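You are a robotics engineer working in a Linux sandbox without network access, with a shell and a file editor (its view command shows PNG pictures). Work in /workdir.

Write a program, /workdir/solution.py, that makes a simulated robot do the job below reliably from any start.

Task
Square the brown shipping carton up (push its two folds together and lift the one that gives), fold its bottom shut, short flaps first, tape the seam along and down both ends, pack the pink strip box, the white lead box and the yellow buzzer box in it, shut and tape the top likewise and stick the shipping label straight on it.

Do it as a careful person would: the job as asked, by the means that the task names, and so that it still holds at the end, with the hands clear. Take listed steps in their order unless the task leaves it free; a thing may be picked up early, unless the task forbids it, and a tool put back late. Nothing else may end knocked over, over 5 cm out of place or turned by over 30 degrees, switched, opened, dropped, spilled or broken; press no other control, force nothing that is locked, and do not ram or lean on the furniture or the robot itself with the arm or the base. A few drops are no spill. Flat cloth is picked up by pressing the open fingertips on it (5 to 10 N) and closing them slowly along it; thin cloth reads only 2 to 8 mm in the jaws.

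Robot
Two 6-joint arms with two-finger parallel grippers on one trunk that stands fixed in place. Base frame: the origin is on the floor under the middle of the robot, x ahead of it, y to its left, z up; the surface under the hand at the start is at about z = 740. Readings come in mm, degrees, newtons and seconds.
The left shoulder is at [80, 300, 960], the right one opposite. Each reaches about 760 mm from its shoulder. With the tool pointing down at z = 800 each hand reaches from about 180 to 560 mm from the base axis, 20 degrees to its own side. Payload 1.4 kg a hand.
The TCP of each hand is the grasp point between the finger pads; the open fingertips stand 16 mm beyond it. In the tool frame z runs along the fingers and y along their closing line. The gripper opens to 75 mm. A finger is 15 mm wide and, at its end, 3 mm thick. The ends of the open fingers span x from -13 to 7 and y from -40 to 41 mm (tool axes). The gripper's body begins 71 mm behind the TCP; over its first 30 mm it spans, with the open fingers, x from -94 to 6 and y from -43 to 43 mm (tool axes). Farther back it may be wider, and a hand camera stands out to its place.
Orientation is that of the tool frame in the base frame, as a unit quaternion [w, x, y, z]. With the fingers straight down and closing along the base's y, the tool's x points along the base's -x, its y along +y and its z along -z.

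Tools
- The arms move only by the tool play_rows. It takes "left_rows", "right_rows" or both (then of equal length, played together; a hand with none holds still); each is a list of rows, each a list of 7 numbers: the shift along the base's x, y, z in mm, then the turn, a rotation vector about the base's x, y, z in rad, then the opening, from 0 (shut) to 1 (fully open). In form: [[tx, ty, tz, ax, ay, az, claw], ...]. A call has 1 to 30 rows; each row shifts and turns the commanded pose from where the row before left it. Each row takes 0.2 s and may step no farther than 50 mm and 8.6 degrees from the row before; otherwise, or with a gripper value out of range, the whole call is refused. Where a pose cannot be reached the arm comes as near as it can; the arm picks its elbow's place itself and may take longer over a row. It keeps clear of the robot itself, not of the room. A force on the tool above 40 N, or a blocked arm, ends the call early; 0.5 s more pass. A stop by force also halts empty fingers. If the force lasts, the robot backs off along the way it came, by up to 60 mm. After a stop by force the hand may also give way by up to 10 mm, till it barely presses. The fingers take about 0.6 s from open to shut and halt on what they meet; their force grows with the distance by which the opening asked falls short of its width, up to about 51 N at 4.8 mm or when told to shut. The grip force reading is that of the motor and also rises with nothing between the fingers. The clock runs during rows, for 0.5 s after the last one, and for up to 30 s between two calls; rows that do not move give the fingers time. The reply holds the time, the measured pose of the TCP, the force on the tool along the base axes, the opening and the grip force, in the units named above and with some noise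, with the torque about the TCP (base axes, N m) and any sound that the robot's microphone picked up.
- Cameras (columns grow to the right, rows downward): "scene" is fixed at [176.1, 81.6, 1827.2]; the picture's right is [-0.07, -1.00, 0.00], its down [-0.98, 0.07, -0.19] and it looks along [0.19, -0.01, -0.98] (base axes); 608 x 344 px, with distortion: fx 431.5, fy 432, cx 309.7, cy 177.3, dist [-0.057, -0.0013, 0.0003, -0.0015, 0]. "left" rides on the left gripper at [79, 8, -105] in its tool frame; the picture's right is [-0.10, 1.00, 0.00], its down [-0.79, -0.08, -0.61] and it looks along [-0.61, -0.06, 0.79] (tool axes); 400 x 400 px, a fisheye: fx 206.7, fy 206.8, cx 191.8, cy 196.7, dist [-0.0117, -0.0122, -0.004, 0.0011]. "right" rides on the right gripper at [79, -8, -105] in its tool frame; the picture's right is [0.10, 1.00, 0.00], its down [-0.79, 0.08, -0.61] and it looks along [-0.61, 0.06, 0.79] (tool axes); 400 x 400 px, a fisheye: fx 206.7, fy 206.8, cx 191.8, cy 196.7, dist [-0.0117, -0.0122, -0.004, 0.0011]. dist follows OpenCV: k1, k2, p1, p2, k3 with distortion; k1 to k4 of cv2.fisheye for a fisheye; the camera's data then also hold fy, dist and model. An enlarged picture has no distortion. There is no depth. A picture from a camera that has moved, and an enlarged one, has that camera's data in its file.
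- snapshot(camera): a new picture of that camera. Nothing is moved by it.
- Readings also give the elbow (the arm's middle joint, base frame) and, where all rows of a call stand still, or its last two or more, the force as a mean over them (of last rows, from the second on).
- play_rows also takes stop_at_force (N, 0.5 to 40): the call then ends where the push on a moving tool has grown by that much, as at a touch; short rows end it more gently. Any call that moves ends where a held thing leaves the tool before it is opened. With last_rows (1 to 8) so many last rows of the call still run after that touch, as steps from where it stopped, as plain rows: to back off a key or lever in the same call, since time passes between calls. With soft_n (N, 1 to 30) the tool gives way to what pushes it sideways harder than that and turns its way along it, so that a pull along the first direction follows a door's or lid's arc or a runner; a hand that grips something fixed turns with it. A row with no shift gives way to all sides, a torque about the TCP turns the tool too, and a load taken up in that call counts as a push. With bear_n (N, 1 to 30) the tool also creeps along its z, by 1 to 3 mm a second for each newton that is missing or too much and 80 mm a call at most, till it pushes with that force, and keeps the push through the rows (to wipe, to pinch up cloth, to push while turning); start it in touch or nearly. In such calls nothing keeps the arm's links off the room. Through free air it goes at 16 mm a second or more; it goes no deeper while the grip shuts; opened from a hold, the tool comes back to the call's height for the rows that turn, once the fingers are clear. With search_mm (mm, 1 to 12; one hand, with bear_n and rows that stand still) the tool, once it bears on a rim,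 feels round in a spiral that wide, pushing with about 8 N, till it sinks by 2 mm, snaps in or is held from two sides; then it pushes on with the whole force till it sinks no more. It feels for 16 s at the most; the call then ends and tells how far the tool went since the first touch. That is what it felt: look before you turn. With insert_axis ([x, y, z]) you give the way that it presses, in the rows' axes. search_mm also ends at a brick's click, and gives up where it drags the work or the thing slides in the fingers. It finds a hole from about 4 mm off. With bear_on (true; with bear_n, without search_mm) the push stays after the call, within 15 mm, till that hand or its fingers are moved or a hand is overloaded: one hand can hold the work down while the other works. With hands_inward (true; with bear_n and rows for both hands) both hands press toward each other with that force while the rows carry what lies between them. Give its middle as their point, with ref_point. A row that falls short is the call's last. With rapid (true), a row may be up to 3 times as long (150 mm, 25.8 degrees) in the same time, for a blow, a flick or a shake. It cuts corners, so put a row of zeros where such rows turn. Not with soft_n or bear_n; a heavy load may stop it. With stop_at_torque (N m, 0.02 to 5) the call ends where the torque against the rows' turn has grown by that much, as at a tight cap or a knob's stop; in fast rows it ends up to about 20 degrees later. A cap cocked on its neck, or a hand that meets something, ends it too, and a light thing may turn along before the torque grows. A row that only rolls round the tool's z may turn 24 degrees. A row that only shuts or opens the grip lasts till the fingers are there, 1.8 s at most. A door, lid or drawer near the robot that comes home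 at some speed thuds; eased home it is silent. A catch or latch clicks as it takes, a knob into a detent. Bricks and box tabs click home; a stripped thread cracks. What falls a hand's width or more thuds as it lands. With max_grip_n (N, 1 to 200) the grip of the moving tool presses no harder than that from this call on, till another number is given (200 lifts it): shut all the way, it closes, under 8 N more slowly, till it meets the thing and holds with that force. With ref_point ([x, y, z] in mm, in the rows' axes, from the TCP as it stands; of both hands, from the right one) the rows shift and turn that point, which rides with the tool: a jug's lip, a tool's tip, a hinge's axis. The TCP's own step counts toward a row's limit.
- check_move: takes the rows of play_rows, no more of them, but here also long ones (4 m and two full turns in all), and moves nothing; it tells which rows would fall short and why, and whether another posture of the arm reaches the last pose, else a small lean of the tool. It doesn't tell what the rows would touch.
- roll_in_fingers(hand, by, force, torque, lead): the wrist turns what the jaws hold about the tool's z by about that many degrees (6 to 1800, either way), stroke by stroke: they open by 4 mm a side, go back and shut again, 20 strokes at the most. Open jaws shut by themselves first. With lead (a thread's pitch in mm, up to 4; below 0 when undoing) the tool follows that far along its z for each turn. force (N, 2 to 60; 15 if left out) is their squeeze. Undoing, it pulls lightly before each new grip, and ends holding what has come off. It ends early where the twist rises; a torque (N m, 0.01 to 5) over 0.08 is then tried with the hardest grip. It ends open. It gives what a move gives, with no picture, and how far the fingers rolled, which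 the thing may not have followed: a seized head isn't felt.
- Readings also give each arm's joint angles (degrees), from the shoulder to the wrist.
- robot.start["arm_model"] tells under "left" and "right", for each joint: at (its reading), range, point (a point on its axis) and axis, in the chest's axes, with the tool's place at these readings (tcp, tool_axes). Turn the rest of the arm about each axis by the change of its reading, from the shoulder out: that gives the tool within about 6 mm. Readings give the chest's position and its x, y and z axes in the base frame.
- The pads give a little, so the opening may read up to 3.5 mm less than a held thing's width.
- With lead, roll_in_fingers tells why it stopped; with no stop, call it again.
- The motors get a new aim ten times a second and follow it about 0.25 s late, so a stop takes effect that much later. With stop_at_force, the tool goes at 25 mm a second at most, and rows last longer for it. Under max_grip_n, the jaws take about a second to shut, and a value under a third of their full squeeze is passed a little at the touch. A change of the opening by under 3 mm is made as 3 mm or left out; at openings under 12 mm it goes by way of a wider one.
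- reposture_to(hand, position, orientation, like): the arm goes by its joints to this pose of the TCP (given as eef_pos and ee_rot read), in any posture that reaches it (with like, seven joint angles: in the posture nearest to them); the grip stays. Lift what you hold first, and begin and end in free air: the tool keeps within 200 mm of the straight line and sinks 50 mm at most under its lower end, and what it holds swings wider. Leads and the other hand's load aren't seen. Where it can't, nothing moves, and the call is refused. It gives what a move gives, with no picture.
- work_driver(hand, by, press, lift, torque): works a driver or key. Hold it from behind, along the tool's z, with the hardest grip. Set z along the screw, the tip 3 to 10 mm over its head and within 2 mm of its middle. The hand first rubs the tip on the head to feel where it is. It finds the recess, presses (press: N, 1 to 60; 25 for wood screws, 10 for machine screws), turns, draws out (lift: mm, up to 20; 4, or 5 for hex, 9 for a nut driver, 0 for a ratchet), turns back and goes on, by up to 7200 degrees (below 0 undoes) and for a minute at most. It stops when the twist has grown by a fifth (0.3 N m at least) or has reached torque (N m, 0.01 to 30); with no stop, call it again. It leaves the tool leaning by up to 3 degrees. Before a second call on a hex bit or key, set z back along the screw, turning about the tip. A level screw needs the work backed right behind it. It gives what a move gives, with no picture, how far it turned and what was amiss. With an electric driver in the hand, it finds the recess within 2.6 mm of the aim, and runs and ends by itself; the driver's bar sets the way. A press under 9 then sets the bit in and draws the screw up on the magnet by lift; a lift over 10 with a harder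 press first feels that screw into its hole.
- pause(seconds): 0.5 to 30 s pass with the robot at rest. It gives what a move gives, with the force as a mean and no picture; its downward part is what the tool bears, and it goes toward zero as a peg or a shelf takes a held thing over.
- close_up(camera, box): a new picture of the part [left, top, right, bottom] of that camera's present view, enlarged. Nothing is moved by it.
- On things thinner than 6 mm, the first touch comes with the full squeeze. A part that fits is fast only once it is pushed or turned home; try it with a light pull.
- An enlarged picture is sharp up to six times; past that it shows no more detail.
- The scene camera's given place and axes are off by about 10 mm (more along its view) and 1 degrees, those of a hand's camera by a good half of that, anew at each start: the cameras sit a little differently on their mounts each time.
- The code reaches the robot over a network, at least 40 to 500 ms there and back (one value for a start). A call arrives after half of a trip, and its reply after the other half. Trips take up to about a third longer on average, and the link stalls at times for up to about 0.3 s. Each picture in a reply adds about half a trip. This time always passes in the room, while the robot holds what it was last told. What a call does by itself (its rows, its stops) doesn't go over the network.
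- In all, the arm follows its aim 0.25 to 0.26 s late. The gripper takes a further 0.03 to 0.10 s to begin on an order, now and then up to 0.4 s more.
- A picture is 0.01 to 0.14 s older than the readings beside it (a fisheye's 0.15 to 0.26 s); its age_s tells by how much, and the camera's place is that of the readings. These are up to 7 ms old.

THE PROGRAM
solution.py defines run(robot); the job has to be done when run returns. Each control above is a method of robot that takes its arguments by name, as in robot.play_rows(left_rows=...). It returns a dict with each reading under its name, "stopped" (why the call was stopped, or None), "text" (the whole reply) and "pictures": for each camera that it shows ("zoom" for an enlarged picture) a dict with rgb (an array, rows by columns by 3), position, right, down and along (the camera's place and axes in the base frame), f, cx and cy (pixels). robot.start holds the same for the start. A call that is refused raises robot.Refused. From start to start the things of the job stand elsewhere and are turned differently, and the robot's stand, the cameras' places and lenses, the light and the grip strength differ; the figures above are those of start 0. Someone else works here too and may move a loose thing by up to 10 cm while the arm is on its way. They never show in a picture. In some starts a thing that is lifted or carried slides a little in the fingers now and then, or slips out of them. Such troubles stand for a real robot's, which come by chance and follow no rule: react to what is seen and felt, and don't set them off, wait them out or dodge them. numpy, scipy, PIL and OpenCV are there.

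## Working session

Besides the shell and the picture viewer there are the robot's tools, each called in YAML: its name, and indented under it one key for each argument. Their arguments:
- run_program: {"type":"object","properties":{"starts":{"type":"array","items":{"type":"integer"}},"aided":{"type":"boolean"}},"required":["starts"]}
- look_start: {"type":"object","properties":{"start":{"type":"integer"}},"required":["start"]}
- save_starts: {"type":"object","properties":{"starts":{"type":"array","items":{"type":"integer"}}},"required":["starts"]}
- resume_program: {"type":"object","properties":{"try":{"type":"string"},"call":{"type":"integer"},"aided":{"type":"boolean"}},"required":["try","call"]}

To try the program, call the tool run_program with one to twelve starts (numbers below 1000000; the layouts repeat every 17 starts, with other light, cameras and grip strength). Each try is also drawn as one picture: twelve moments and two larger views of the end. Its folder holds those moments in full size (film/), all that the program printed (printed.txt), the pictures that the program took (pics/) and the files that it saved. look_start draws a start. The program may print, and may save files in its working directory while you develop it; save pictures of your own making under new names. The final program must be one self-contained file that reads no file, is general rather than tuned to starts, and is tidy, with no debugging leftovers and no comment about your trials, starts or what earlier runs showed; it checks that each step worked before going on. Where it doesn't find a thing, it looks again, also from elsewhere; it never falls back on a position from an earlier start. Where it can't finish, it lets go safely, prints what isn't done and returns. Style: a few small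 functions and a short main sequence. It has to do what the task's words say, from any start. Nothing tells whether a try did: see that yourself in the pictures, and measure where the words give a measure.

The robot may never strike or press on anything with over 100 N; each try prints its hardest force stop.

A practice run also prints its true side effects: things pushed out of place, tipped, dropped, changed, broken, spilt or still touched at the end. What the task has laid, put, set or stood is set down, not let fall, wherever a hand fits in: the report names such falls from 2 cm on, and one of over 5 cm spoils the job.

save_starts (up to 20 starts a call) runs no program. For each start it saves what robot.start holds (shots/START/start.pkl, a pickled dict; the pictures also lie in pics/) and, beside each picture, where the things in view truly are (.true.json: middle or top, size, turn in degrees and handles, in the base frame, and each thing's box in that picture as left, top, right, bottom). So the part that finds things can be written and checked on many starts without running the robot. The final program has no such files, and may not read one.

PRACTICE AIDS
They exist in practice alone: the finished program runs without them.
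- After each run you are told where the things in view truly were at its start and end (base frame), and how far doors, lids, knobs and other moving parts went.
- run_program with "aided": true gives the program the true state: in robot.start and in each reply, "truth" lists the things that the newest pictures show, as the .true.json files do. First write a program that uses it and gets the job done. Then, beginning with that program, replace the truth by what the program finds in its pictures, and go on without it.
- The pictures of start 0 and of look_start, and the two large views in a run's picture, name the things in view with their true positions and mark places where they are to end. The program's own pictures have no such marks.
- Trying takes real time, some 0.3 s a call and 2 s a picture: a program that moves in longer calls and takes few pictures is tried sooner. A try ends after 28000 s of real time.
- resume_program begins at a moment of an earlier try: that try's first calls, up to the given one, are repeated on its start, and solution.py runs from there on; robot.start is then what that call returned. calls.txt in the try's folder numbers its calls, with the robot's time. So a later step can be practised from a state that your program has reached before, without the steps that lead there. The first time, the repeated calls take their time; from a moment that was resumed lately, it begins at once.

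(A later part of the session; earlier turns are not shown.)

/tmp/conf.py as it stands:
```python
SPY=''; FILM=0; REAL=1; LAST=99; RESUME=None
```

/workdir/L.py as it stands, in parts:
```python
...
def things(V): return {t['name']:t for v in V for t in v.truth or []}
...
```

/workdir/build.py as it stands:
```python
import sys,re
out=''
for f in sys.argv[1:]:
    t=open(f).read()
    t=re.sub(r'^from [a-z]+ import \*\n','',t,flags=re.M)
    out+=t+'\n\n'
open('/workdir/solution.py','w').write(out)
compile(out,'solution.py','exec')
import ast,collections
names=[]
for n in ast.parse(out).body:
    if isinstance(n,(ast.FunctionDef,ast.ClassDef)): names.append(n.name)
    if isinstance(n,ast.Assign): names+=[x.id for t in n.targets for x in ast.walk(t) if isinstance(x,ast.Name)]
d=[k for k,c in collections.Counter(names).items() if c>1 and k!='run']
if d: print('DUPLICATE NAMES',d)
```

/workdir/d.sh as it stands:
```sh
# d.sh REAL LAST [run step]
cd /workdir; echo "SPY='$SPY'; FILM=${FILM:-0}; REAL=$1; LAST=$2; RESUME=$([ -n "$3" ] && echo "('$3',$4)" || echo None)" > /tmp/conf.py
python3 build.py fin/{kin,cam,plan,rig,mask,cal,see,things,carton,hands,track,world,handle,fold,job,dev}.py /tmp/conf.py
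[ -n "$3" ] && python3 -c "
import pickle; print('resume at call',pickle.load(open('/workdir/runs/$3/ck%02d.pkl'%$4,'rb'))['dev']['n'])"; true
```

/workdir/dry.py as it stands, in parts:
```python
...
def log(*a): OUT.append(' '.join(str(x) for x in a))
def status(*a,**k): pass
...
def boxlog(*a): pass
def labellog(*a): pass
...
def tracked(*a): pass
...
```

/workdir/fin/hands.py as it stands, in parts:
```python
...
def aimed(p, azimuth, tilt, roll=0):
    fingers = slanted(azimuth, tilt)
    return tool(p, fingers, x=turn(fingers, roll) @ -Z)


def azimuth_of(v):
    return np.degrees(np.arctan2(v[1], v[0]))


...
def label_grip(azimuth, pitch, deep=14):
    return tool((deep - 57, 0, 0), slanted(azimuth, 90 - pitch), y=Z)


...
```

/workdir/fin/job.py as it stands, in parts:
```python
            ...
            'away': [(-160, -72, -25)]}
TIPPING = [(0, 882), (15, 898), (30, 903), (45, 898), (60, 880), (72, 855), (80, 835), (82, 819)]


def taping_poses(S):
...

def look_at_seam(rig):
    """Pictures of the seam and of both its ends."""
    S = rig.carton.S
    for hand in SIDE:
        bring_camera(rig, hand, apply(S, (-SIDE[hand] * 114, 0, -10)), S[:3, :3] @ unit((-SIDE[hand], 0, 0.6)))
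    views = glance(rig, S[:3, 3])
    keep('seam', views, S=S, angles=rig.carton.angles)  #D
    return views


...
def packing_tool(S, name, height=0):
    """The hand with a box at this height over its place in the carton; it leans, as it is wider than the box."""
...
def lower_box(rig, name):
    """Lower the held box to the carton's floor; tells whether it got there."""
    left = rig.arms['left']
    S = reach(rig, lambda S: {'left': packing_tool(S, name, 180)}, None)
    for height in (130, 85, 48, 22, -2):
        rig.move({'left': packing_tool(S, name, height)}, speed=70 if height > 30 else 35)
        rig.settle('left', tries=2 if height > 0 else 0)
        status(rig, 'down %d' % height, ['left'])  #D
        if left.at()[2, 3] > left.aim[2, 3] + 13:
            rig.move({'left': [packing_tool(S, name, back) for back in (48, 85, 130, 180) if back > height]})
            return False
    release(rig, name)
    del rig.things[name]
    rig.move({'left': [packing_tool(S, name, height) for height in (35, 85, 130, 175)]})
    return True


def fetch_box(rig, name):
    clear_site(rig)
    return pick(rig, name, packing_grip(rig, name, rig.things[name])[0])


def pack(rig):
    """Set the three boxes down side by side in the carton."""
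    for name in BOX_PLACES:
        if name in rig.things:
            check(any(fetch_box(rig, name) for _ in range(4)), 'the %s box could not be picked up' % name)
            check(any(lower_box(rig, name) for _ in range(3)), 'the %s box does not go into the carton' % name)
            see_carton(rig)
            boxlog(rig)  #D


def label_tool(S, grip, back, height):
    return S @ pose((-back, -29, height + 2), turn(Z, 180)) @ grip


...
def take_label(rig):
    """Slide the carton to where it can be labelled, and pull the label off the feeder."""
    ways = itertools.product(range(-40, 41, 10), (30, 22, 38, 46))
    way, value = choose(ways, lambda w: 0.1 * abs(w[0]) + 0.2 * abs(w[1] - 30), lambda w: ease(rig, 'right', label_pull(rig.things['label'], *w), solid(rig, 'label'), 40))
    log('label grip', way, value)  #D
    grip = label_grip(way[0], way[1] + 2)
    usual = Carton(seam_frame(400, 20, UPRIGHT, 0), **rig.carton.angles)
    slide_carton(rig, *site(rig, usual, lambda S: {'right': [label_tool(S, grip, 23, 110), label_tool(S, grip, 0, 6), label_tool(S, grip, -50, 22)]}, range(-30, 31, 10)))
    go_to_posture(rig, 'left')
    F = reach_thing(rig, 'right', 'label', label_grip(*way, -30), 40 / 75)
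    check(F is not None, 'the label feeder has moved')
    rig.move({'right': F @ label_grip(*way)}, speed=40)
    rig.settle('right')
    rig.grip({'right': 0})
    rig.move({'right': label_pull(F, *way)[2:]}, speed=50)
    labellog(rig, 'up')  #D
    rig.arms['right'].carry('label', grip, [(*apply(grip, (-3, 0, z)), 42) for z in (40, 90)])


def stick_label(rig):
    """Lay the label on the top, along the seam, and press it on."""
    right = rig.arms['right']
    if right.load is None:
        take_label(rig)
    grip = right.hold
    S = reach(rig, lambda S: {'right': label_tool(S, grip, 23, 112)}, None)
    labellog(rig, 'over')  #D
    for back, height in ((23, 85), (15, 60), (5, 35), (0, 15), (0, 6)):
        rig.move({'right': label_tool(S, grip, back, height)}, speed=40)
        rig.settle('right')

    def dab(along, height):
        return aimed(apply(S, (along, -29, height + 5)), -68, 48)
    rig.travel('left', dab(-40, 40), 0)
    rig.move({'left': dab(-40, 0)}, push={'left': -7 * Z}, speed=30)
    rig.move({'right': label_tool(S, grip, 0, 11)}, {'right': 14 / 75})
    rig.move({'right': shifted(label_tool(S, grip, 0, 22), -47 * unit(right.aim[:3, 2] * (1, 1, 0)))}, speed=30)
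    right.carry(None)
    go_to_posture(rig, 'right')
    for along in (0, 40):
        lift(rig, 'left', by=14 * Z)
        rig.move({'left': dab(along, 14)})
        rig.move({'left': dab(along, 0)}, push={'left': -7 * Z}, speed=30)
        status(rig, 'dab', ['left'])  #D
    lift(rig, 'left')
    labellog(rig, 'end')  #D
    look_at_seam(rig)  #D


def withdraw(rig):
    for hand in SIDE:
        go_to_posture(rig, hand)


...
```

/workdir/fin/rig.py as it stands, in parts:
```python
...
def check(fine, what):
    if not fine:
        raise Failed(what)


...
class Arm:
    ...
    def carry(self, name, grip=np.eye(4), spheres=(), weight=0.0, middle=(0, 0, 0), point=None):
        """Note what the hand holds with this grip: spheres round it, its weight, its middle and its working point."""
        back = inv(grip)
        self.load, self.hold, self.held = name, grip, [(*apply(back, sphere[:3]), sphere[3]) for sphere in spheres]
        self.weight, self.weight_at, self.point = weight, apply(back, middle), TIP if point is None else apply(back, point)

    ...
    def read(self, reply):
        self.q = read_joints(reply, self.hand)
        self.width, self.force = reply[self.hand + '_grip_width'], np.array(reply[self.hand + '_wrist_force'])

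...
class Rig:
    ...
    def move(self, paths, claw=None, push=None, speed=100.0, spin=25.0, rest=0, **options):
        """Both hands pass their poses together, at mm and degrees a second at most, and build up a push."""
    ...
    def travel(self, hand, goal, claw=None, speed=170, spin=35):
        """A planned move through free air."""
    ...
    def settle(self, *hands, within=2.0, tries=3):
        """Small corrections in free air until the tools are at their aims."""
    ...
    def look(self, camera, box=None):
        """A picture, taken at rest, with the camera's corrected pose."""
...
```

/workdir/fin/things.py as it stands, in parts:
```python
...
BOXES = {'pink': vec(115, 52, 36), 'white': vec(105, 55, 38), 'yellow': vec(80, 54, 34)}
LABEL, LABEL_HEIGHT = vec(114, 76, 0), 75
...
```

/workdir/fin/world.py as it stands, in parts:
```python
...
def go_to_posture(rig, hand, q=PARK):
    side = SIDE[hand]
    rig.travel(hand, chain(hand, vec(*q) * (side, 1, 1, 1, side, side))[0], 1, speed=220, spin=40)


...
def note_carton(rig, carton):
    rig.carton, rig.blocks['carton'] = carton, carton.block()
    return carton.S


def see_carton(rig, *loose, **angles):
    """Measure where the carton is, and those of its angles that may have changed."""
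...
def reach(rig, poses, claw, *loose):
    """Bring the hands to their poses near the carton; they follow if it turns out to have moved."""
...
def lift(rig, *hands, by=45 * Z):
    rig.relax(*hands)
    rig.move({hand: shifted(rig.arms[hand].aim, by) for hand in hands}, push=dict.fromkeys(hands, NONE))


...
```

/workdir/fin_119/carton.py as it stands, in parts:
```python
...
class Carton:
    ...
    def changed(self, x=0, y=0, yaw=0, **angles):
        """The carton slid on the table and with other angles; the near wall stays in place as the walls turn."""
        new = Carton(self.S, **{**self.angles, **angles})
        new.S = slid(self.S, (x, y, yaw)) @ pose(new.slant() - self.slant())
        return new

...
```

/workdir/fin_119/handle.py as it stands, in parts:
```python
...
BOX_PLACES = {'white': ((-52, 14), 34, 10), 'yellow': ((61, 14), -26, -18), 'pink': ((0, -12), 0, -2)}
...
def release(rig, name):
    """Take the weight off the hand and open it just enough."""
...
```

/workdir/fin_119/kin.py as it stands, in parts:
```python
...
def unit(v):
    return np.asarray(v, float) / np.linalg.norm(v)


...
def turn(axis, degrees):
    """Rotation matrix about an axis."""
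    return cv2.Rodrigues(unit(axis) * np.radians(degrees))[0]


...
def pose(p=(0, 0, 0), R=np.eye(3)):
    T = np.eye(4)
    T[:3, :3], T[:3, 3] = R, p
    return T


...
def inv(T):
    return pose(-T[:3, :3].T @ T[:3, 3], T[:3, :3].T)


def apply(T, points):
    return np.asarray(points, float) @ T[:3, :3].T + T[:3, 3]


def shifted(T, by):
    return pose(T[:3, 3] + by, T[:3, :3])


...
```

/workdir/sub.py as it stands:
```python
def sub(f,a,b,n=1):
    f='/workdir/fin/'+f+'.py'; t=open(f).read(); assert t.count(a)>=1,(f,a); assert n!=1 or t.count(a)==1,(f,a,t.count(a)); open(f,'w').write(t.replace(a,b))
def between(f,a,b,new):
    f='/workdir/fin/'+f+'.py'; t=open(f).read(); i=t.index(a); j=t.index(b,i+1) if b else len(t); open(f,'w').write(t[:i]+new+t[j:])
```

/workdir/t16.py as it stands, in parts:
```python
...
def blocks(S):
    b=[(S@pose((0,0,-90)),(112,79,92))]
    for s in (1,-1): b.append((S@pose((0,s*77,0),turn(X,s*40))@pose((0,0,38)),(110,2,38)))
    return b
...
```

```bash
cd /workdir; cat fin/fold.py fin/carton.py
```

```text
from handle import *

BOTTOM_UP, UPRIGHT = TABLE + 178, TABLE + 103


def lip_hover(S):
    return lip_tool(S, 8, -28) @ pose((16, 0, -12))


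def squaring_poses(S):
    carton = Carton(S, walls=2)
    folds, square = fold_tools(under(carton), 0, (10, 14)), carton.changed(walls=87).S @ pose(-50 * X)
    return {'left': [folds['left'], lip_hover(square), lip_hover(square @ pose(-18 * X)), lip_tool(square, 22)], 'right': [folds['right'], shifted(folds['right'], -18 * X)]}


def pressing_tools(F, spots, up=0):
    """Both hands on their spots on the flat carton whose middle is F."""
    places = {hand: apply(F, spot + up * Z) for hand, spot in spots.items()}
    return {hand: natural(hand, p, np.interp(np.linalg.norm(p - arm_base(hand)), (480, 600), (5, 24))) for hand, p in places.items()}


def draw_flat(rig):
    """Press on the flat carton with both hands and draw it to where it can be squared up."""
    S, will_do = site(rig, flat_carton(seam_frame(400, -35, TABLE, 5)), squaring_poses, (0, 7, -7, 14))
    goal = S @ inv(FLAT_OPENING)
    for _ in range(6):
        T, rise = flat_middle(rig.carton), 150 * np.sin(np.radians(rig.carton.angles['walls']))
        if will_do(T @ FLAT_OPENING):
            return
        far, angle = gap(T, goal)
        step = blend(T, goal, min(1, 45 / max(angle, 1)))
        across = turn(Z, azimuth_of(step[:3, :3] @ T[0, :3]) / -2) @ Y
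        outward = np.clip(295 - T[0, 3] + 95 * abs(across[0]), 0, 60)
        spots = {hand: apply(inv(T), T[:3, 3] + SIDE[hand] * 95 * across + outward * X) + 4.5 * Z for hand in SIDE}
        reach(rig, lambda S: pressing_tools(flat_middle(rig.carton), spots, 50 + rise), 0, 'walls')
        T = flat_middle(rig.carton)
        rig.move(pressing_tools(T, spots, 10))
        rig.settle(*SIDE)
        rig.move(pressing_tools(T, spots), push=dict.fromkeys(SIDE, -6 * Z), speed=15)
        note_carton(rig, flat_carton(step))
        for s in np.r_[np.linspace(0.15, 1, 3 + int(far / 50)), 1]:
            goals = pressing_tools(pose(blend(T, step, s)[:3, 3], blend(T, step, s * s)[:3, :3]), spots)
            ahead = {hand: (apply(P, TIP) - apply(rig.arms[hand].at(), TIP)) * (1, 1, 0) for hand, P in goals.items()}
            pushes = {hand: 3.5 * way / max(8, np.linalg.norm(way)) - 6 * Z for hand, way in ahead.items()}
            rig.firm({hand: [P] for hand, P in goals.items()}, pushes, dict.fromkeys(SIDE, Z), speed=60)
        status(rig, 'drawn')  #D
        rig.relax(*SIDE)
        rig.move({hand: arm.at() for hand, arm in rig.arms.items()}, push=dict.fromkeys(SIDE, NONE))
        lift(rig, *SIDE, by=(50 + rise) * Z)
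        see_carton(rig, 'walls')
    raise Failed('the flat carton could not be drawn into place')


def span(rig):
    return np.linalg.norm(np.subtract(*(apply(arm.at(), TIP) for arm in rig.arms.values())))


def push_folds(rig, effort):
    """Stand a left finger behind one fold, push the other against it and lift that one as it gives."""
    start = rig.carton.angles['walls'] * (rig.carton.angles['walls'] > 6)
    reach(rig, lambda S: fold_tools(under(rig.carton), start, (12, 14), 50), {'left': 0, 'right': 0.16}, 'walls')
    F, u = under(rig.carton), rig.carton.S[:3, 0]

    def push_to(angle, force):
        rig.move(fold_tools(F, angle), push={'left': force * u - 5 * Z, 'right': -force * turn(F[:3, 1], -0.33 * angle) @ u}, speed=40)
    rig.move(fold_tools(F, start, (7, 11), 14), speed=70)
    rig.settle(*SIDE)
    rig.move(fold_tools(F, start, (6, 10), 1.5), push={'left': -4 * Z, 'right': -1.5 * Z * (start == 0)}, speed=10)
    F = shifted(F, u * (apply(inv(F) @ rig.arms['left'].at(), TIP)[0] + 115))
    rig.move(fold_tools(F, start, (0, -4)), push={'left': 3 * u - 5 * Z, 'right': -4 * u - Z}, speed=25)
    status(rig, 'touch')  #D
    flat = span(rig)
    for angle, force in ((1, effort), (7, effort), (12, effort - 2), (18, 13), (25, 10), (45, 7), (70, 5), (86, 4)):
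        if angle > start:
            push_to(angle, force)
            log('    span', angle, '%.0f' % (flat - span(rig)))  #D
        if angle == 45 and start == 0 and flat - span(rig) < 12:
            push_to(20, 3)
            push_to(4, 1)
            break
    status(rig, 'squared')  #D
    rig.move({'left': rig.arms['left'].aim, 'right': shifted(rig.arms['right'].aim, -3 * Z)}, push={'left': -2 * Z, 'right': -0.5 * u - 6 * Z})
    rig.move({'left': shifted(rig.arms['left'].aim, -45 * u)}, push={'left': -Z}, speed=50)
    status(rig, 'left off')  #D
    lift(rig, 'left', by=-15 * u + 70 * Z)
    see_carton(rig, 'walls', walls=86 if angle > 45 else 2)


def square_up(rig):
    """Square the lying carton; the right hand ends holding its walls upright."""
    for effort in (20, 24, 27, 27):
        draw_flat(rig)
        push_folds(rig, effort)
        if rig.carton.angles['walls'] > 70:
            return
        lift(rig, 'right', by=30 * rig.carton.S[:3, 0] + 50 * Z)
        see_carton(rig, 'walls')
    raise Failed('the carton did not square up')


def caught_flap(rig, hand):
    """Whether the shut jaws have the card between them; from then on its loss is noticed."""
    arm = rig.arms[hand]
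    status(rig, 'flap', [hand])  #D
    arm.least_width = 1.0 * (arm.claw == 0 and 1.5 < arm.width < 6)
    return arm.least_width > 0


def stand_up(rig, goal, along, leaving={}):
    """Take the lying carton by a place along its upper flap and stand it on the goal, while the other hand may leave it."""
    left = rig.arms['left']
    reach(rig, lambda S: {'left': lip_hover(far_wall_frame(rig.carton) @ pose(along * X))}, 0.8, *(['walls'] if leaving else []))
    check(rig.carton.angles['walls'] > 60, 'the carton has fallen flat again')
    S = far_wall_frame(rig.carton) @ pose(along * X)
    pivot = apply(S, (0, -79, -103 if rig.carton.angles['other'] else -178))

    def tilted(angle, off):
        edge = apply(S, (0, 77, 77))
        return shifted(lip_tool(S, off), apply(about(pivot, S[:3, 0], -angle), edge) - edge)
    rig.move({'left': [shifted(lip_tool(S, 10, 0), -12 * S[:3, 0]), lip_tool(S, 22)]}, speed=50)
    rig.settle('left')
    rig.move({'left': tilted(1, 11)}, {'left': 26 / 75}, speed=60)
    rig.move({'left': [tilted(8, 6), tilted(16, 2), tilted(24, 0)], **leaving}, {'left': 0}, dict.fromkeys(leaving, NONE), speed=160)
    check(caught_flap(rig, 'left'), 'the flap was not caught')
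    note_carton(rig, by_far_wall(goal, **{**rig.carton.angles, **({'walls': 40} if leaving else {})}))
    if leaving:
        rig.move({'right': shifted(rig.arms['right'].aim, 90 * S[:3, 0] + 40 * S[:3, 2] - 20 * Z), 'left': shifted(left.aim, 25 * Z)})
    first, last = left.aim, hang_tool(goal @ pose(along * X))
    rig.move({'left': [shifted(blend(first, last, s), (46 * np.sin(np.pi * s) + 24 * s) * Z) for s in np.linspace(0, 1, 7)[1:]]})
    rig.settle('left')
    rig.grip({'left': 0}, max_grip_n=3)
    rig.move({'left': last}, speed=25)
    rig.settle('left', tries=2)
    rig.grip({'left': 0}, max_grip_n=200)
    status(rig, 'stood', ['left'])  #D


def erect(rig):
    """Square the flat carton and stand it on its top flaps."""
    if rig.carton.lies():
        clear_site(rig)
        square_up(rig)
        goal = site(rig, Carton(seam_frame(385, -40, BOTTOM_UP)), lambda S: {'left': [hang_tool(S @ pose(-50 * X)), flap_tool(S, 69)], 'right': [end_tool(S, 'right', (70, 81, 97), 42)]})[0]
        holding, u = rig.arms['right'].aim, rig.carton.S[:3, 0]
        stand_up(rig, goal, -50, {'right': [shifted(holding, 30 * u + 40 * Z), shifted(holding, 70 * u + 50 * Z)]})
        see_carton(rig, 'walls')


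def hand_over(rig):
    """The right hand takes the standing carton by its far flap, and the left one leaves it."""
    left, right = rig.arms['left'], rig.arms['right']
    reach(rig, lambda S: {'right': end_tool(far_wall_frame(rig.carton), 'right', (70, 81, 97), 42)}, 0.5, 'walls')
    S = far_wall_frame(rig.carton)
    rig.move({'right': end_tool(S, 'right', (40, 81, 46), 42)}, speed=60)
    rig.settle('right')
    rig.move({'right': end_tool(S, 'right', (40, 77, 46), 42)}, {'right': 0}, rest=3)
    check(caught_flap(rig, 'right'), 'the carton was not handed over')
    if left.least_width:
        rig.grip({'left': 40 / 75})
        rig.move({'left': [shifted(left.aim, S[:3, :3] @ by) for by in ((-35, 0, 40), (-80, -15, 55), (-130, -40, 55))], 'right': right.aim}, push={'left': NONE, 'right': -2 * Z})
    see_carton(rig, 'walls')


def overbend(rig, angle):
    """Bend the corners of the held carton past square, so that they stay open."""
    S, walls = far_wall_frame(rig.carton), rig.carton.angles['walls']
    rig.travel('left', wall_tool(S, walls, 60, 40), 1)
    rig.move({'left': wall_tool(S, walls, 35), 'right': rig.arms['right'].aim}, push={'right': -2 * Z})
    rig.settle('left')
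    rig.move({'left': [wall_tool(S, a) for a in np.linspace(walls, angle, 12)]}, push={'left': 3 * S[:3, 0]}, speed=60)
    rig.move({'left': end_tool(S, 'left', (185, -28, 10), 48)}, push={'left': NONE}, speed=70)
    note_carton(rig, by_far_wall(S, walls=88))
    rig.corners_bent = True


def true_walls(rig):
    """Bend the held carton's walls on, or draw its far wall back, till they stand nearly square."""
    for angle in (122, 128, 132, 134):
        walls = rig.carton.angles['walls']
        if walls < 75 or not rig.corners_bent:
            overbend(rig, angle)
        elif walls > 93:
            square = rig.carton.changed(walls=86)
            by = (far_wall_frame(square) - far_wall_frame(rig.carton))[:3, 3]
            rig.move({'right': shifted(rig.arms['right'].aim, by)}, push={'right': NONE}, speed=30)
            rig.settle('right', tries=1)
            note_carton(rig, square)
        else:
            return
        see_carton(rig, 'walls')
    check(72 < rig.carton.angles['walls'] < 97, 'the carton does not stay square')


def fold_short_flaps(rig, *hands):
    """Each hand pushes the short flap at its end in and down into the opening; tells whether they stay there."""
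    reach(rig, lambda S: {hand: shifted(short_tool(far_wall_frame(rig.carton), hand, 0), 12 * Z) for hand in hands}, 0, 'walls', *hands)
    S = far_wall_frame(rig.carton)
    way = {hand: [short_tool(S, hand, k) for k in range(7)] for hand in hands}
    push = {hand: [S[:3, :3] @ turn(Y, SIDE[hand] * a) @ (SIDE[hand] * f, 0, 0) for f, a in ((4, 0), (5, 10), (4, 35), (3, 65), (3, 90), (3, 105))] for hand in hands}
    rig.move({hand: way[hand][0] for hand in hands})
    rig.settle(*hands)
    rig.move({hand: way[hand][1:4] for hand in hands}, push={hand: push[hand][:3] for hand in hands}, speed=22)
    short_by = max(-SIDE[hand] * apply(inv(S) @ rig.arms[hand].at(), TIP)[0] for hand in hands) - 70
    log('    short by %.0f' % short_by)  #D
    if short_by < 15:
        rig.move({hand: way[hand][4:] for hand in hands}, push={hand: push[hand][3:] for hand in hands}, speed=30)
        status(rig, 'short', hands)  #D
    away = ((75, 0, 25), (150, 10, 70)) if short_by < 15 else ((150, 30, 60),)
    rig.move({hand: [end_tool(S, hand, p, 42) for p in away] for hand in hands}, push=dict.fromkeys(hands, NONE), speed=70)
    if short_by < 15:
        note_carton(rig, Carton(S, **{**rig.carton.angles, 'walls': 90, **dict.fromkeys(hands, 62)}))
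    see_carton(rig, 'walls', *hands)
    return min(rig.carton.angles[hand] for hand in hands) > 42


def take_far_flap(rig):
    """Take the far flap with the left hand, leaning it out a little unless it is folded already."""
    for _ in range(3):
        if rig.arms['left'].least_width:
            return
        angle = rig.carton.angles['far'] if rig.carton.angles['far'] > 18 else -2
        S = reach(rig, lambda S: {'left': flap_tool(S, angle, 66, 140)}, 0.75, 'far')
        rig.move({'left': flap_tool(S, angle)}, speed=60)
        rig.settle('left')
        rig.grip({'left': 0})
        if not caught_flap(rig, 'left'):
            rig.move({'left': flap_tool(S, angle, 66, 140)}, {'left': 0.75})
    check(rig.arms['left'].least_width, 'the long flap was not caught')


def fold_bottom_short_flaps(rig):
    """One hand holds the carton by its far flap while the other folds the short flap at its end."""
    if rig.carton.angles['left'] < 42:
        hand_over(rig)
        check(any(true_walls(rig) or fold_short_flaps(rig, 'left') for _ in range(3)), 'a short flap did not fold')
    take_far_flap(rig)
    if rig.arms['right'].least_width:
        rig.grip({'right': 0.8})
        rig.move({'right': [end_tool(rig.carton.S, 'right', p, 42) for p in ((70, 77, 80), (120, 68, 92), (160, 45, 85))]}, push={'right': NONE})
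    for _ in range(3):
        if fold_short_flaps(rig, 'right'):
            return
        rig.move({'left': about(apply(rig.carton.S, (0, 77, 0)), rig.carton.S[:3, 0], -5) @ rig.arms['left'].aim}, push={'left': -3 * Z})
    raise Failed('a short flap did not fold')


def fold_top_short_flaps(rig):
    check(any(fold_short_flaps(rig, *SIDE) for _ in range(2)), 'a short flap did not fold')


def long_flap_poses(S):
    return {'left': [flap_tool(S, 0, 70, 155), flap_tool(S, 69), flap_tool(S, 66, 62, 150)],
            'right': [bridge_tool(S, (-52, -44, 2)), near_tool(S, -14, 60)]}


def fold_far_flap(rig):
    """Fold the far flap, which is in the left hand, while the right one keeps the short flaps down."""
    left, S = rig.arms['left'], rig.carton.S
    goal, will_do = site(rig, Carton(seam_frame(405, -55, S[2, 3]), **rig.carton.angles), long_flap_poses, (0, -5, -10))
    if not will_do(S):
        held = inv(S) @ left.aim
        note_carton(rig, Carton(goal, **rig.carton.angles))
        rig.firm({'left': [blend(S, goal, s) @ held for s in (0.3, 0.6, 1, 1)]}, speed=60)
        rig.relax('left')
        S = see_carton(rig)
    if rig.carton.angles['far'] < 30:
        S = reach(rig, lambda S: {'right': bridge_tool(S, (20, -34, 100))}, 0)
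        rig.move({'right': bridge_tool(S, (-50, -44, 55)), 'left': flap_tool(S)})
        rig.settle('right')
        rig.move({'right': bridge_tool(S, (-52, -44, 2))}, push={'right': -4 * Z}, speed=40)
        rig.move({'left': [flap_tool(S, angle) for angle in (14, 27, 40)]}, push={'left': NONE}, spin=14)
        rig.move({'right': [bridge_tool(S, (-40, -44, 40)), bridge_tool(S, (20, -44, 100))]}, push={'right': NONE})
    rig.move({'left': [flap_tool(S, angle) for angle in (52, 62, 69)]}, spin=14)
    status(rig, 'far', ['left'])  #D
    note_carton(rig, rig.carton.changed(far=68, left=89, right=89))


def push_near_flap(rig):
    """Push the near flap round its crease, as hard as it needs, while the left hand holds against it."""
    left, right = rig.arms['left'], rig.arms['right']
    S = reach(rig, lambda S: {'right': shifted(near_tool(S, -14, 60), 40 * Z)}, 1, 'far', 'near')
    check(rig.carton.angles['far'] > 45, 'the far long flap did not fold')
    rig.move({'right': near_tool(S, -14, 60)})
    rig.settle('right')
    rig.move({'right': near_tool(S, 0, 60)}, speed=40)
    held, angle, force = inv(left.at()) @ S, 0, 6
    left.point = apply(held, (-20, 25, 19))
    for _ in range(14):
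        across, down = force * np.cos(np.radians(angle)), force * np.sin(np.radians(angle)) + 1.5
        rig.move({'right': near_tool(S, angle + 8, 60), 'left': left.aim}, push={'right': across * S[:3, 1] - down * Z, 'left': (2 - across) * S[:3, 1]}, speed=40)
        tip = apply(inv(left.at() @ held) @ right.at(), TIP) + 39 * Y
        reached = np.degrees(np.arctan2(tip[1] + 5, tip[2]))
        log('    near', '%.0f %.0f' % (reached, force), tip)  #D
        angle, force = max(angle, reached), np.clip(force + 0.25 * (angle + 7 - reached), 4, 12)
        if angle > 46:
            break
    rig.move({'left': left.aim, 'right': near_tool(S, 62, 52)}, push={'left': NONE, 'right': 2 * S[:3, 1] - 8 * Z}, speed=40)
    left.point = TIP
    check(angle > 33, 'the near long flap did not fold')
    return see_carton(rig, 'far', near=65)


def fold_long_flaps(rig):
    """Fold the far flap over the short ones, push the near one after it and crease both."""
    if min(rig.carton.angles['near'], rig.carton.angles['far']) < 30:
        take_far_flap(rig)
        fold_far_flap(rig)
        S = push_near_flap(rig)
        rig.grip({'left': 16 / 75})
        rig.move({'left': [flap_tool(S, 68, 58, 112), flap_tool(S, 66, 62, 150)]}, speed=40)
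        rig.move({'right': end_tool(S, 'right', (-10, 0, 3), 34)}, {'right': 40 / 75}, {'right': -14 * Z}, speed=30, rest=3)
        rig.move({'right': [end_tool(S, 'right', p, 34) for p in ((0, 0, 40), (40, 0, 85))]}, push={'right': NONE})
        see_carton(rig, 'far', 'near', near=46, far=46)
        check(min(rig.carton.angles['near'], rig.carton.angles['far']) > 30, 'the long flaps did not fold')


def slide_carton(rig, goal, will_do):
    """Take the standing carton between the open jaws by two opposite edges and slide it to the goal."""
    def corners(S, out=0, up=0):
        return {hand: shifted(corner_tool(S, hand, out), up * Z) for hand in SIDE}

    def squeeze(S):
        return {hand: SIDE[hand] * 6 * S[:3, :3] @ unit((114, -79, 0)) for hand in SIDE}
    for _ in range(4):
        if will_do(rig.carton.S):
            return
        S = reach(rig, lambda S: corners(S, 42, 15), 0.75)
        rig.move(corners(S, 16))
        rig.settle(*SIDE)
        rig.move(corners(S), push=squeeze(S), speed=30)
        way = [blend(S, goal, s) for s in np.linspace(0, 1, 7)[1:]]
        note_carton(rig, Carton(goal, **rig.carton.angles))
        rig.move({hand: [corners(G)[hand] for G in way] for hand in SIDE}, push={hand: [squeeze(G)[hand] for G in way] for hand in SIDE}, speed=60)
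        rig.settle(*SIDE, within=3, tries=2)
        status(rig, 'slid')  #D
        rig.move({hand: [corners(goal, 16)[hand], corners(goal, 42, 15)[hand]] for hand in SIDE}, push=dict.fromkeys(SIDE, NONE), speed=60)
        see_carton(rig)
    check((gap(rig.carton.S, goal) < vec(35, 10)).all(), 'the carton could not be slid into place')
from things import *

FLAPS = ('near', 'far', 'left', 'right')
FLAT_OPENING = pose((-2, -50.5, 0), turn(X, 90))


class Carton:
    """The carton as seen from the opening S that is being worked on: the angle of its walls, of each flap, and of the flaps at the other end."""

    def __init__(self, S, **angles):
        self.S, self.angles = S, {'walls': 90.0, 'other': 0.0, **dict.fromkeys(FLAPS, 0.0), **angles}

    def lies(self):
        return abs(self.S[2, 2]) < 0.5

    def slant(self):
        """From the middle of the opening to the middle of the far wall."""
        return turn(Z, self.angles['walls']) @ (75, 0, 0) + 2 * Y

    def changed(self, x=0, y=0, yaw=0, **angles):
        """The carton slid on the table and with other angles; the near wall stays in place as the walls turn."""
        new = Carton(self.S, **{**self.angles, **angles})
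        new.S = slid(self.S, (x, y, yaw)) @ pose(new.slant() - self.slant())
        return new

    def panels(self):
        """Walls and flaps, each as its middle and two half edges."""
        across = turn(Z, self.angles['walls']) @ X
        outward = np.cross(across, Z)
        sides = [(-self.slant(), 110 * X, -Y, 0), (self.slant(), 110 * X, Y, 0), (-110 * X - 2 * outward, 73 * across, -outward, 4), (110 * X + 2 * outward, 73 * across, outward, 4)]
        panels = []
        for name, (middle, half, out, sunk) in zip(FLAPS, sides):
            panels.append((middle - 50.5 * Z, half * 1.02, (50.5 - sunk) * Z))
            for angle, end in ((self.angles[name], 1), (self.angles['other'], -1)):
                flap = 38.5 * (np.cos(np.radians(angle)) * end * Z - np.sin(np.radians(angle)) * out)
                panels.append((middle + (end * (50.5 - sunk) - 50.5) * Z + flap, half, flap))
        panels = np.array(panels) @ self.S[:3, :3].T
        panels[:, 0] += self.S[:3, 3]
        return panels

    def corners(self):
        panels = self.panels()
        return panels[:, :1] + vec((1, 1), (1, -1), (-1, -1), (-1, 1)) @ panels[:, 1:]

    def block(self):
        points = apply(inv(self.S), self.corners().reshape(-1, 3))
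        return self.S @ pose((points.max(0) + points.min(0)) / 2), np.ptp(points, axis=0) / 2 + 2

    def turned_over(self):
        """The same carton, shut at this end, as seen from its other opening."""
        return Carton(self.S @ pose((0, 0, -101), turn(X, 180)), walls=180 - self.angles['walls'], other=90.0)


def flat_carton(middle):
    """The flat carton whose outline has this middle."""
    return Carton(pose((*middle[:2, 3], TABLE + 6.6), middle[:3, :3]) @ FLAT_OPENING, walls=2)


def flat_middle(carton):
    """The middle of a lying carton's outline once it is pressed flat."""
    return carton.changed(walls=2).S @ inv(FLAT_OPENING)


def under(carton):
    """The frame on the table under the middle of a lying carton's lower wall."""
    return carton.S @ pose(-carton.slant() - (0, 2, 50.5), turn(X, -90))


def far_wall_frame(carton):
    """The opening as it will be when the walls are square and the far wall has stayed in place."""
    return carton.S @ pose(carton.slant() - 77 * Y)


def by_far_wall(S, **angles):
    """The carton whose far wall stands as that of a square carton at S does."""
    return Carton(S @ pose(77 * Y - Carton(S, **angles).slant()), **angles)
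```

```bash
cd /workdir; cat fin/see.py; cat dry.py; cat dall.sh; cat v6.py
```

```text
from mask import *

HUES = {'green': (-52, -33), 'card': (19, -35), 'grey': (-2, -8), 'pink': (36, -2), 'yellow': (14, -105), 'red': (90, -17), 'tape': (42, -75)}
CUBE_RIM = np.array([p for p in itertools.product((-1, -0.33, 0.33, 1), repeat=3) if (np.abs(p) == 1).sum() > 1])


def colours(view):
    """For each known colour, how likely each pixel shows it; the table's green sets the white balance."""
    if not hasattr(view, 'colours'):
        logs = 100 * np.log(cv2.GaussianBlur(view.rgb.astype(np.float32), (0, 0), 0.6) + 2)
        hue = logs[..., ::2] - logs[..., 1:2]
        green = hue[np.linalg.norm(hue - HUES['green'], axis=2) < 25]
        if len(green) > 2000:
            hue -= (np.median(green, 0) - HUES['green']).clip(-12, 12)
        like = np.array([np.exp(-((hue - np.float32(h)) ** 2).sum(2).clip(0, 9000) / 250) for h in HUES.values()])
        view.colours, view.free = dict(zip(HUES, like / like.sum(0))), open_part(view).astype(np.float32)
        view.colours['white'] = view.colours['grey'] * ((logs[..., 1] - (np.median(logs[..., 1][view.free > 0]) + 15)) / 20).clip(0, 1)
    return view.colours


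def evidence(view, weights):
    """A picture that speaks for (above 0) or against a thing, from weights of colours."""
    return sum(w * colours(view)[name] for name, w in weights.items()) * view.free


def scale_at(view, points):
    """Pixels to a millimetre at these places."""
    return view.f[0] / np.linalg.norm(points - view.T[:3, 3], axis=-1)


def trust(view, points):
    return 0.25 if view.camera == 'scene' else np.minimum(1.0, scale_at(view, points) / 0.8) ** 3


def overhead(views, weights, grid):
    """The mean evidence of the views on a level grid; 0 where none of them sees it."""
    total, share = 0, 0.01
    for view in views:
        weight = trust(view, grid) * units(view.T[:3, 3] - grid)[..., 2].clip(0) ** 2
        total = total + weight * resample(view, evidence(view, weights), grid)
        share = share + weight * resample(view, view.free, grid)
    return (total / share).astype(np.float32)


def best_place(grid, layers, yaws):
    """The pose on a grid where patterns (functions of the thing's x and y) fit their pictures best, and the score."""
    step, best = np.linalg.norm(grid[0, 1] - grid[0, 0]), (-np.inf, None)
    for yaw in yaws:
        score = 0
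        for picture, pattern, reach in layers:
            spots = lattice(np.eye(4), [step * np.ceil(reach / step)] * 2, step) @ turn(Z, yaw)
            score = score + cv2.filter2D(picture, -1, pattern(spots[..., 0], spots[..., 1]).astype(np.float32), borderType=cv2.BORDER_CONSTANT)
        peak = np.unravel_index(score.argmax(), score.shape)
        best = max(best, (score[peak], pose(grid[peak], turn(Z, yaw))), key=lambda b: b[0])
    return best[1], best[0]


def oblong(size, rim=0.0, at=(0, 0)):
    """Pattern that takes the mean within an oblong, less the mean of a rim round it."""
    def pattern(x, y):
        out = np.maximum(np.abs(x - at[0]) - size[0] / 2, np.abs(y - at[1]) - size[1] / 2)
        inside, around = out < 0, (out >= 0) & (out < rim)
        return inside / inside.sum() - around / max(1, around.sum())
    return pattern


def block(size, at=(0, 0, 0)):
    """Points along the edges of a block."""
    return CUBE_RIM * size / 2 + at


def tiles(size, counts):
    """A block cut into smaller ones, whose edges stay nearly straight in a fisheye."""
    return np.array([(CUBE / 2 + np.r_[k] + 0.5) * size / counts - size / 2 for k in np.ndindex(*counts)])


def silhouette(view, parts):
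    """The window of the picture that holds these convex parts, and their mask in it."""
    px = view.project(parts)
    seen = np.isfinite(px).all(-1)
    if seen.sum() < 3:
        return np.s_[:0, :0], np.zeros((0, 0), np.uint8)
    size = view.rgb.shape[1::-1]
    low, high = px[seen].min(0).clip(0, size).astype(int), (px[seen].max(0) + 2).clip(0, size).astype(int)
    mask = np.zeros((high - low)[::-1], np.uint8)
    for part, ok in zip(px, seen) if mask.size else ():
        if ok.sum() > 2:
            cv2.fillConvexPoly(mask, cv2.convexHull(((part[ok] - low).clip(-2000, 2000) * 16).astype(np.int32)), 1, shift=4)
    return np.s_[low[1]:high[1], low[0]:high[0]], mask


def outline_score(views, weights, near):
    """A function that tells how much evidence (in square mm) the silhouette of convex parts covers."""
    proofs = [(view, evidence(view, weights) * np.float32(trust(view, near) / scale_at(view, near) ** 2)) for view in views]

    def score(parts):
        shapes = [silhouette(view, parts) for view, _ in proofs]
        return sum(float((proof[window] * mask).sum()) for (_, proof), (window, mask) in zip(proofs, shapes))
    return score


def climb(score, steps, rounds=2):
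    """The changes, from zero, at which a score is greatest."""
    x = np.zeros(len(steps))
    for k in range(rounds):
        simplex = np.vstack([x, x + np.eye(len(x)) * (-0.4) ** k])
        x = minimize(lambda x: -score(x * steps), x, method='Nelder-Mead', options={'initial_simplex': simplex, 'xatol': 0.03, 'fatol': np.inf, 'maxfev': 60 * len(x)}).x
    return x * steps


def slid(T, x):
    """A pose shifted by x[0], x[1] and turned by x[2] on the table."""
    return pose(T[:3, 3] + (x[0], x[1], 0), turn(Z, x[2]) @ T[:3, :3])


def best_views(views, point, count=6):
    def worth(view):
        colours(view)
        return trust(view, point) * resample(view, view.free, lattice(pose(point), (50, 50), 25)).mean() ** 2 * unit(view.T[:3, 3] - point)[2]
    return [view for view in sorted(views, key=worth, reverse=True)[:count] if worth(view) > 0]


def fit_outline(views, T, parts, weights):
    """Slide a thing of convex parts on the table till its silhouette fits the pictures."""
    score = outline_score(best_views(views, T[:3, 3]), weights, T[:3, 3])
    return slid(T, climb(lambda x: score(apply(slid(T, x), parts)), vec(10, 10, 6)))
import os,sys
os.environ['MODS']='kin cam plan rig mask cal see things carton hands track world handle fold job'
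os.environ['OMP_NUM_THREADS']='1'
exec(open('/workdir/L.py').read())
import traceback
np.set_printoptions(precision=0,suppress=True,linewidth=200)
LAY=pickle.load(open('layouts.pkl','rb'))
OUT=[]
def log(*a): OUT.append(' '.join(str(x) for x in a))
def status(*a,**k): pass
def noted(*a): pass
def gunlog(*a): pass
def boxlog(*a): pass
def labellog(*a): pass
class Fake:
    Refused=KeyError
    def __init__(s):
        s.T={h:chain(h,vec(*PARK)*(SIDE[h],1,1,1,SIDE[h],SIDE[h]))[0] for h in SIDE}; s.w=dict.fromkeys(SIDE,75.); s.t=0; s.n=0; s.start=s.rep(); s.rig=None
    def rep(s):
        r={'stopped':None,'text':'','time':s.t}
        for h,T in s.T.items():
            q=joints_for(h,T)[0]; e=SIDE[h]; x,y,z,w=Rotation.from_matrix(T[:3,:3]).as_quat()
            r.update({h+'_eef_pos':T[:3,3],h+'_ee_rot':[w,x,y,z],h+'_grip_width':s.w[h],h+'_wrist_force':[0,0,0],h+'_joint angles':[-e*q[0],q[1],0,q[2],q[3],90+e*q[4],-e*q[5]]})
        return r
    def play_rows(s,left_rows=None,right_rows=None,**o):
        s.n+=1
        for h,rows in (('left',left_rows),('right',right_rows)):
            for r in rows or []:
                s.T[h]=pose(s.T[h][:3,3]+r[:3],cv2.Rodrigues(np.array(r[3:6]))[0]@s.T[h][:3,:3]); s.w[h]=75*r[6]
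            if rows and s.w[h]==0:
                f=sys._getframe(); st=[]
                while f: st.append(f); f=f.f_back
                names=[f.f_code.co_name for f in st]
                if h=='right' and ('tape_seam' in names or 'shift_gun' in names): s.w[h]=20
                elif h=='left' and ('pack' in names or 'clear_site' in names): s.w[h]=53
                else: s.w[h]=3
        s.t+=0.7+0.2*len(left_rows or right_rows); return s.rep()
    def pause(s,seconds): s.t+=seconds; return s.rep()
Rig.settle=lambda *a,**k:None
def arrived(*a): return True
def span(rig): rig.robot.sp=getattr(rig.robot,'sp',400)-20; return rig.robot.sp
Arm.effort=lambda s,q,p: np.zeros(6)
Arm.strain=lambda s: np.zeros(6)
def locate(rig,name): return remember(rig,name,rig.things[name])
def glance(*a): return []
def track(views,guess,loose): return guess,1
def tracked(*a): pass
def keep(*a,**k): pass
DEV={'n':0}
def one(n):
    OUT.clear(); rig=Rig(Fake()); l=LAY[n]; tb=l['table']
    rig.edge=(tb[:3,3]-tb[:3,1]*tb[1,3])[0]; rig.wall=(tb[:3,3]+tb[:3,0]*(400-tb[0,3]))[1]
    rig.blocks={'wall':(pose((0,rig.wall+500,1000)),(2000,500,1000)),'leaflet':(l['foot']@pose((100,0,130)),vec(100,235,180))}
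    for k in FINDERS: remember(rig,k,l[k])
    log('#### layout',n,'edge %.0f wall %.0f'%(rig.edge,rig.wall),'foot',l['foot'][:2,3])
    note_carton(rig,flat_carton(rig.things.pop('flat'))); del rig.blocks['flat']
    for k,(step,_) in enumerate(STEPS):
        if k==0: continue
        t=time.process_time(); m=len(OUT)
        try: step(rig)
        except Failed as e: log('FAILED',e); k=-1
        except Exception: log(traceback.format_exc()[-700:]); k=-1
        if len(OUT)>m: OUT.insert(m,'= %s cpu %.0f t %.0f'%(step.__name__,time.process_time()-t,rig.robot.t))
        if k<0: break
    log('end t %.0f calls %d'%(rig.robot.t,rig.robot.n))
    o=[x for i,x in enumerate(OUT) if not(i and x[:12]==OUT[i-1][:12] and x[0] in 'UT')]
    print('\n'.join(o),flush=True)
if __name__=='__main__':
    for n in sys.argv[1:]: one(int(n))
cd /workdir; (python3 dry.py 0 1 2 3 4 5 6 7 8 > /tmp/a.txt &  python3 dry.py 9 10 11 12 13 14 15 16 > /tmp/b.txt; wait); cat /tmp/a.txt /tmp/b.txt | sed 's/np.float64//; s/array//' | grep -v "^    " | cut -c1-110 > /tmp/all.txt
bash dshow.sh
exec(open("/workdir/v1.py").read().split("\nif __na"+"me__")[0])
def log(*a): print(*a,end=' ')
PL={'white':(-52,37),'yellow':(61,37),'pink':(0,-35)}
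for d in sorted(glob.glob('/workdir/runs/%s*'%sys.argv[1])):
  print(d.split('/')[-1],end=' ')
  for f in sorted(glob.glob(d+'/looks/*_seam.pkl')):
    s=loadlook(f); print(s['step'][:2],[int(x) for x in bare_lengths(s['views'],s['S'])] if 'tape' in s['step'] else '',end=' '); L=label_on(s['views'],s['S']); print(None if L is None else (L[:2,3],'%.0f'%azimuth_of(L[:3,0])),end='; ')
  for f,name in zip(sorted(glob.glob(d+'/looks/*_packed.pkl')),PL):
    s=loadlook(f); print(name[0],*['%.2f'%covered(s['views'],{'grey':1,'pink':1,'yellow':1},s['S']@pose((*PL[k],BOXES[k][2]-96)),BOXES[k]) for k in PL],end=' ')
  for f in glob.glob(d+'/looks/*_label_up.pkl'):
    s=loadlook(f); n=int(f.split('/')[-1][:3]); p=loadlook(glob.glob(d+'/looks/%03d_*'%(n-1))[0]); F=p['found']
    print('feeder',*['%.2f'%covered([v for v in q['views'] if v.camera=='right'],w,F,LABEL) for q in (p,s) for w in ({'white':1},{'white':2,'grey':-1,'green':-1})],end='')
  print()
```

```bash
cd /workdir; python3 - <<'E'
from sub import *
sub('job',"""    look_at_seam(rig)
    see_carton(rig, 'near', 'far')
    check(min(rig.carton.angles['near'], rig.carton.angles['far']) > 70, 'the tape does not hold the seam')
    note_carton(rig, rig.carton.changed(near=90, far=90))
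""","""    views = look_at_seam(rig)
    S = see_carton(rig, 'near', 'far')
    check(min(rig.carton.angles['near'], rig.carton.angles['far']) > 70, 'the tape does not hold the seam')
    note_carton(rig, rig.carton.changed(near=90, far=90))
    log('    bare', bare_lengths(views, S))  #D
    check(max(bare_lengths(views, S)) < 14, 'the tape does not cover the seam and both its ends')
""")
sub('job',"""    release(rig, name)
    del rig.things[name]
    rig.move({'left': [packing_tool(S, name, height) for height in (35, 85, 130, 175)]})
    return True
""","""    release(rig, name)
    rig.move({'left': [packing_tool(S, name, height) for height in (35, 85, 130, 175)]})
    return True


def lies_packed(rig, name):
    \"\"\"Whether the left camera sees a box at its place in the carton.\"\"\"
    along, lean = BOX_PLACES[name][0]
    top = see_carton(rig) @ pose((along, 36 * np.sign(lean), BOXES[name][2] - 96))
    share = covered([rig.look('left')], {'grey': 1, 'pink': 1, 'yellow': 1}, top, BOXES[name])
    log('    packed %.2f' % share)  #D
    return share > 0.25
""")
between('job',"def pack(rig):","def label_tool",'''def pack(rig):
    """Set the three boxes down side by side in the carton."""
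    for name in [name for name in BOX_PLACES if name in rig.things]:
        if (np.abs(apply(inv(rig.carton.S), rig.things[name][:3, 3])[:2]) > (110, 75)).any():
            check(any(fetch_box(rig, name) for _ in range(4)), 'the %s box could not be picked up' % name)
            check(any(lower_box(rig, name) for _ in range(3)), 'the %s box does not go into the carton' % name)
            check(lies_packed(rig, name), 'the %s box is not in the carton' % name)
            boxlog(rig)  #D
        del rig.things[name]
        rig.blocks.pop(name, None)


''')
sub('job',"grip = label_grip(way[0], way[1] + 2)","grip = label_grip(0.82 * way[0], way[1] + 2)")
sub('job',"""    labellog(rig, 'up')  #D
""","""    labellog(rig, 'up')  #D
    check(covered([rig.look('right')], {'white': 1}, F, LABEL) < 0.25, 'the label has stayed on its feeder')
    del rig.things['label']
""")
between('job',"def stick_label(rig):","def withdraw",'''def dab(rig, S, along, across=0):
    """Press the left fingertips on a spot of the label."""
    def spot(height):
        return aimed(apply(S, (along, LABEL_ASIDE + across, height + 5)), -68, 48)
    rig.travel('left', spot(22), 0)
    rig.move({'left': spot(0)}, push={'left': -7 * Z}, speed=30)
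    status(rig, 'dab', ['left'])  #D


def lay_label(rig):
    """Lay the label on the top, along the seam; the left hand tacks it while the right one lets go."""
    right = rig.arms['right']
    grip = right.hold
    S = reach(rig, lambda S: {'right': label_tool(S, grip, 23, 112)}, None)
    labellog(rig, 'over')  #D
    for back, height in ((23, 85), (15, 60), (5, 35), (0, 15), (0, 6)):
        rig.move({'right': label_tool(S, grip, back, height)}, speed=40)
        rig.settle('right')
    dab(rig, S, -40)
    rig.move({'right': label_tool(S, grip, 0, 11)}, {'right': 14 / 75})
    rig.move({'right': shifted(label_tool(S, grip, 0, 22), -47 * unit(right.aim[:3, 2] * (1, 1, 0)))}, speed=30)
    right.carry(None)
    go_to_posture(rig, 'right')
    lift(rig, 'left', by=22 * Z)


def stick_label(rig):
    """Stick the label on, press it down all over and see that it sits straight."""
    if 'label' in rig.things:
        take_label(rig)
    if rig.arms['right'].load:
        lay_label(rig)
    for spot in ((0, 0), (42, 0), (42, 22), (0, 22), (-42, 22), (-42, -22), (0, -22), (42, -22)):
        dab(rig, rig.carton.S, *spot)
        lift(rig, 'left', by=22 * Z)
    labellog(rig, 'end')  #D
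    label = label_on(look_at_seam(rig), see_carton(rig))
    log('    label at', label is not None and (label[:2, 3], azimuth_of(label[:3, 0])))  #D
    check(label is not None and abs(label[1, 0]) < np.sin(np.radians(9)), 'the label does not sit straight on the top')


''')
sub('job',"return S @ pose((-back, -29, height + 2), turn(Z, 180)) @ grip","return S @ pose((-back, LABEL_ASIDE, height + 2), turn(Z, 180)) @ grip")
sub('job',"(82, 819)]\n","(82, 819)]\nLABEL_ASIDE = -29\n")
s=open('dry.py').read()
s=s.replace("def tracked(*a): pass\n","""def tracked(*a): pass
def bare_lengths(*a): return [0]
def label_on(*a): return np.eye(4)
def covered(v,w,*a): return 0 if 'white' in w else 1
Rig.look=lambda *a:None
""")
open('dry.py','w').write(s)
E
cat dshow.sh; bash dall.sh
```

```text
grep -v "^    \|^camera" /tmp/all.txt | sed -E 's/UNREACHABLE (l|r)[a-z]+ \[[^]]*\] \(\(/UN\1/; s/  +/ /g; s/\.,//g; s/\), \((-?[0-9]+)\.[0-9]+\)\)/ \1/' | awk '/^####/{printf "\n%s:",$3;next} /^= /{st=$2;next} /^end t/{next} /^(parking|gun stand|label grip)/{if($NF>=7)next} /^site/{if($NF>=8 && st!="tape_seam")next} {printf " [%s] %s;",substr(st,1,6),$0}'; echo

0: [tape_s] site (0, 0, 0) worth 10; [tape_s] site (-20, -60, -8) worth 8;
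1: [tape_s] site (0, 0, 0) worth 10; [tape_s] site (20, 60, 12) worth 10;
2: [erect] parking yellow (180, -20, -50, 0) 3; [tape_s] site (30, 0, 4) worth 10; [fold_l] UNl[ 11 48 70 90 -66 118.] -2; [tape_s] site (50, 40, 12) worth 10;
3: [tape_s] site (40, 0, 4) worth 10; [fold_l] UNl[ 11 48 70 90 -66 118.] -2; [tape_s] site (30, -20, 0) worth 9;
4: [tape_s] site (0, 0, 0) worth 10; [tape_s] site (10, 20, 4) worth 10;
5: [tape_s] site (0, 0, 0) worth 10; [tape_s] site (0, 0, 0) worth 10;
6: [tape_s] site (0, 0, 0) worth 10; [tape_s] site (10, 20, 4) worth 10;
7: [tape_s] site (0, 0, 0) worth 10; [tape_s] site (20, 0, 12) worth 10;
8: [tape_s] site (0, 0, 0) worth 10; [tape_s] site (0, 0, 0) worth 10;
9: [tape_s] site (-30, -80, -8) worth 6; [tape_s] UNl[-36 72 14 63 -54 -7.] -2; [tape_s] site (-30, 0, -4) worth -3;
10: [tape_s] site (0, 0, 0) worth 10; [tape_s] site (0, 0, 0) worth 10;
11: [tape_s] site (0, 0, 0) worth 10; [tape_s] site (10, 20, 4) worth 10;
12: [tape_s] site (0, 0, 0) worth 10; [tape_s] site (10, 20, 4) worth 10;
13: [tape_s] site (0, 0, 0) worth 10; [tape_s] site (0, -20, 0) worth 10; [stick_] label grip (0, 46) 4.752894452272699;
14: [tape_s] site (0, 0, 0) worth 10; [tape_s] site (10, 0, 4) worth 10;
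15: [erect] site (-70, -20, 0) worth 0; [tape_s] site (0, 0, 0) worth 10; [tape_s] site (10, 40, 4) worth 9;
16: [tape_s] site (0, 0, 0) worth 10; [tape_s] site (-10, -20, -4) worth 10;
```

```bash
cd /workdir; bash d.sh 1 99; rm -rf fin_124; cp -r fin fin_124; python3 -c "import ast;ast.parse(open('solution.py').read())"; df -h /workdir | tail -1; du -sh runs
```

```text
/dev/vda        252G   11G   71G  14% /
9.4G	runs
```

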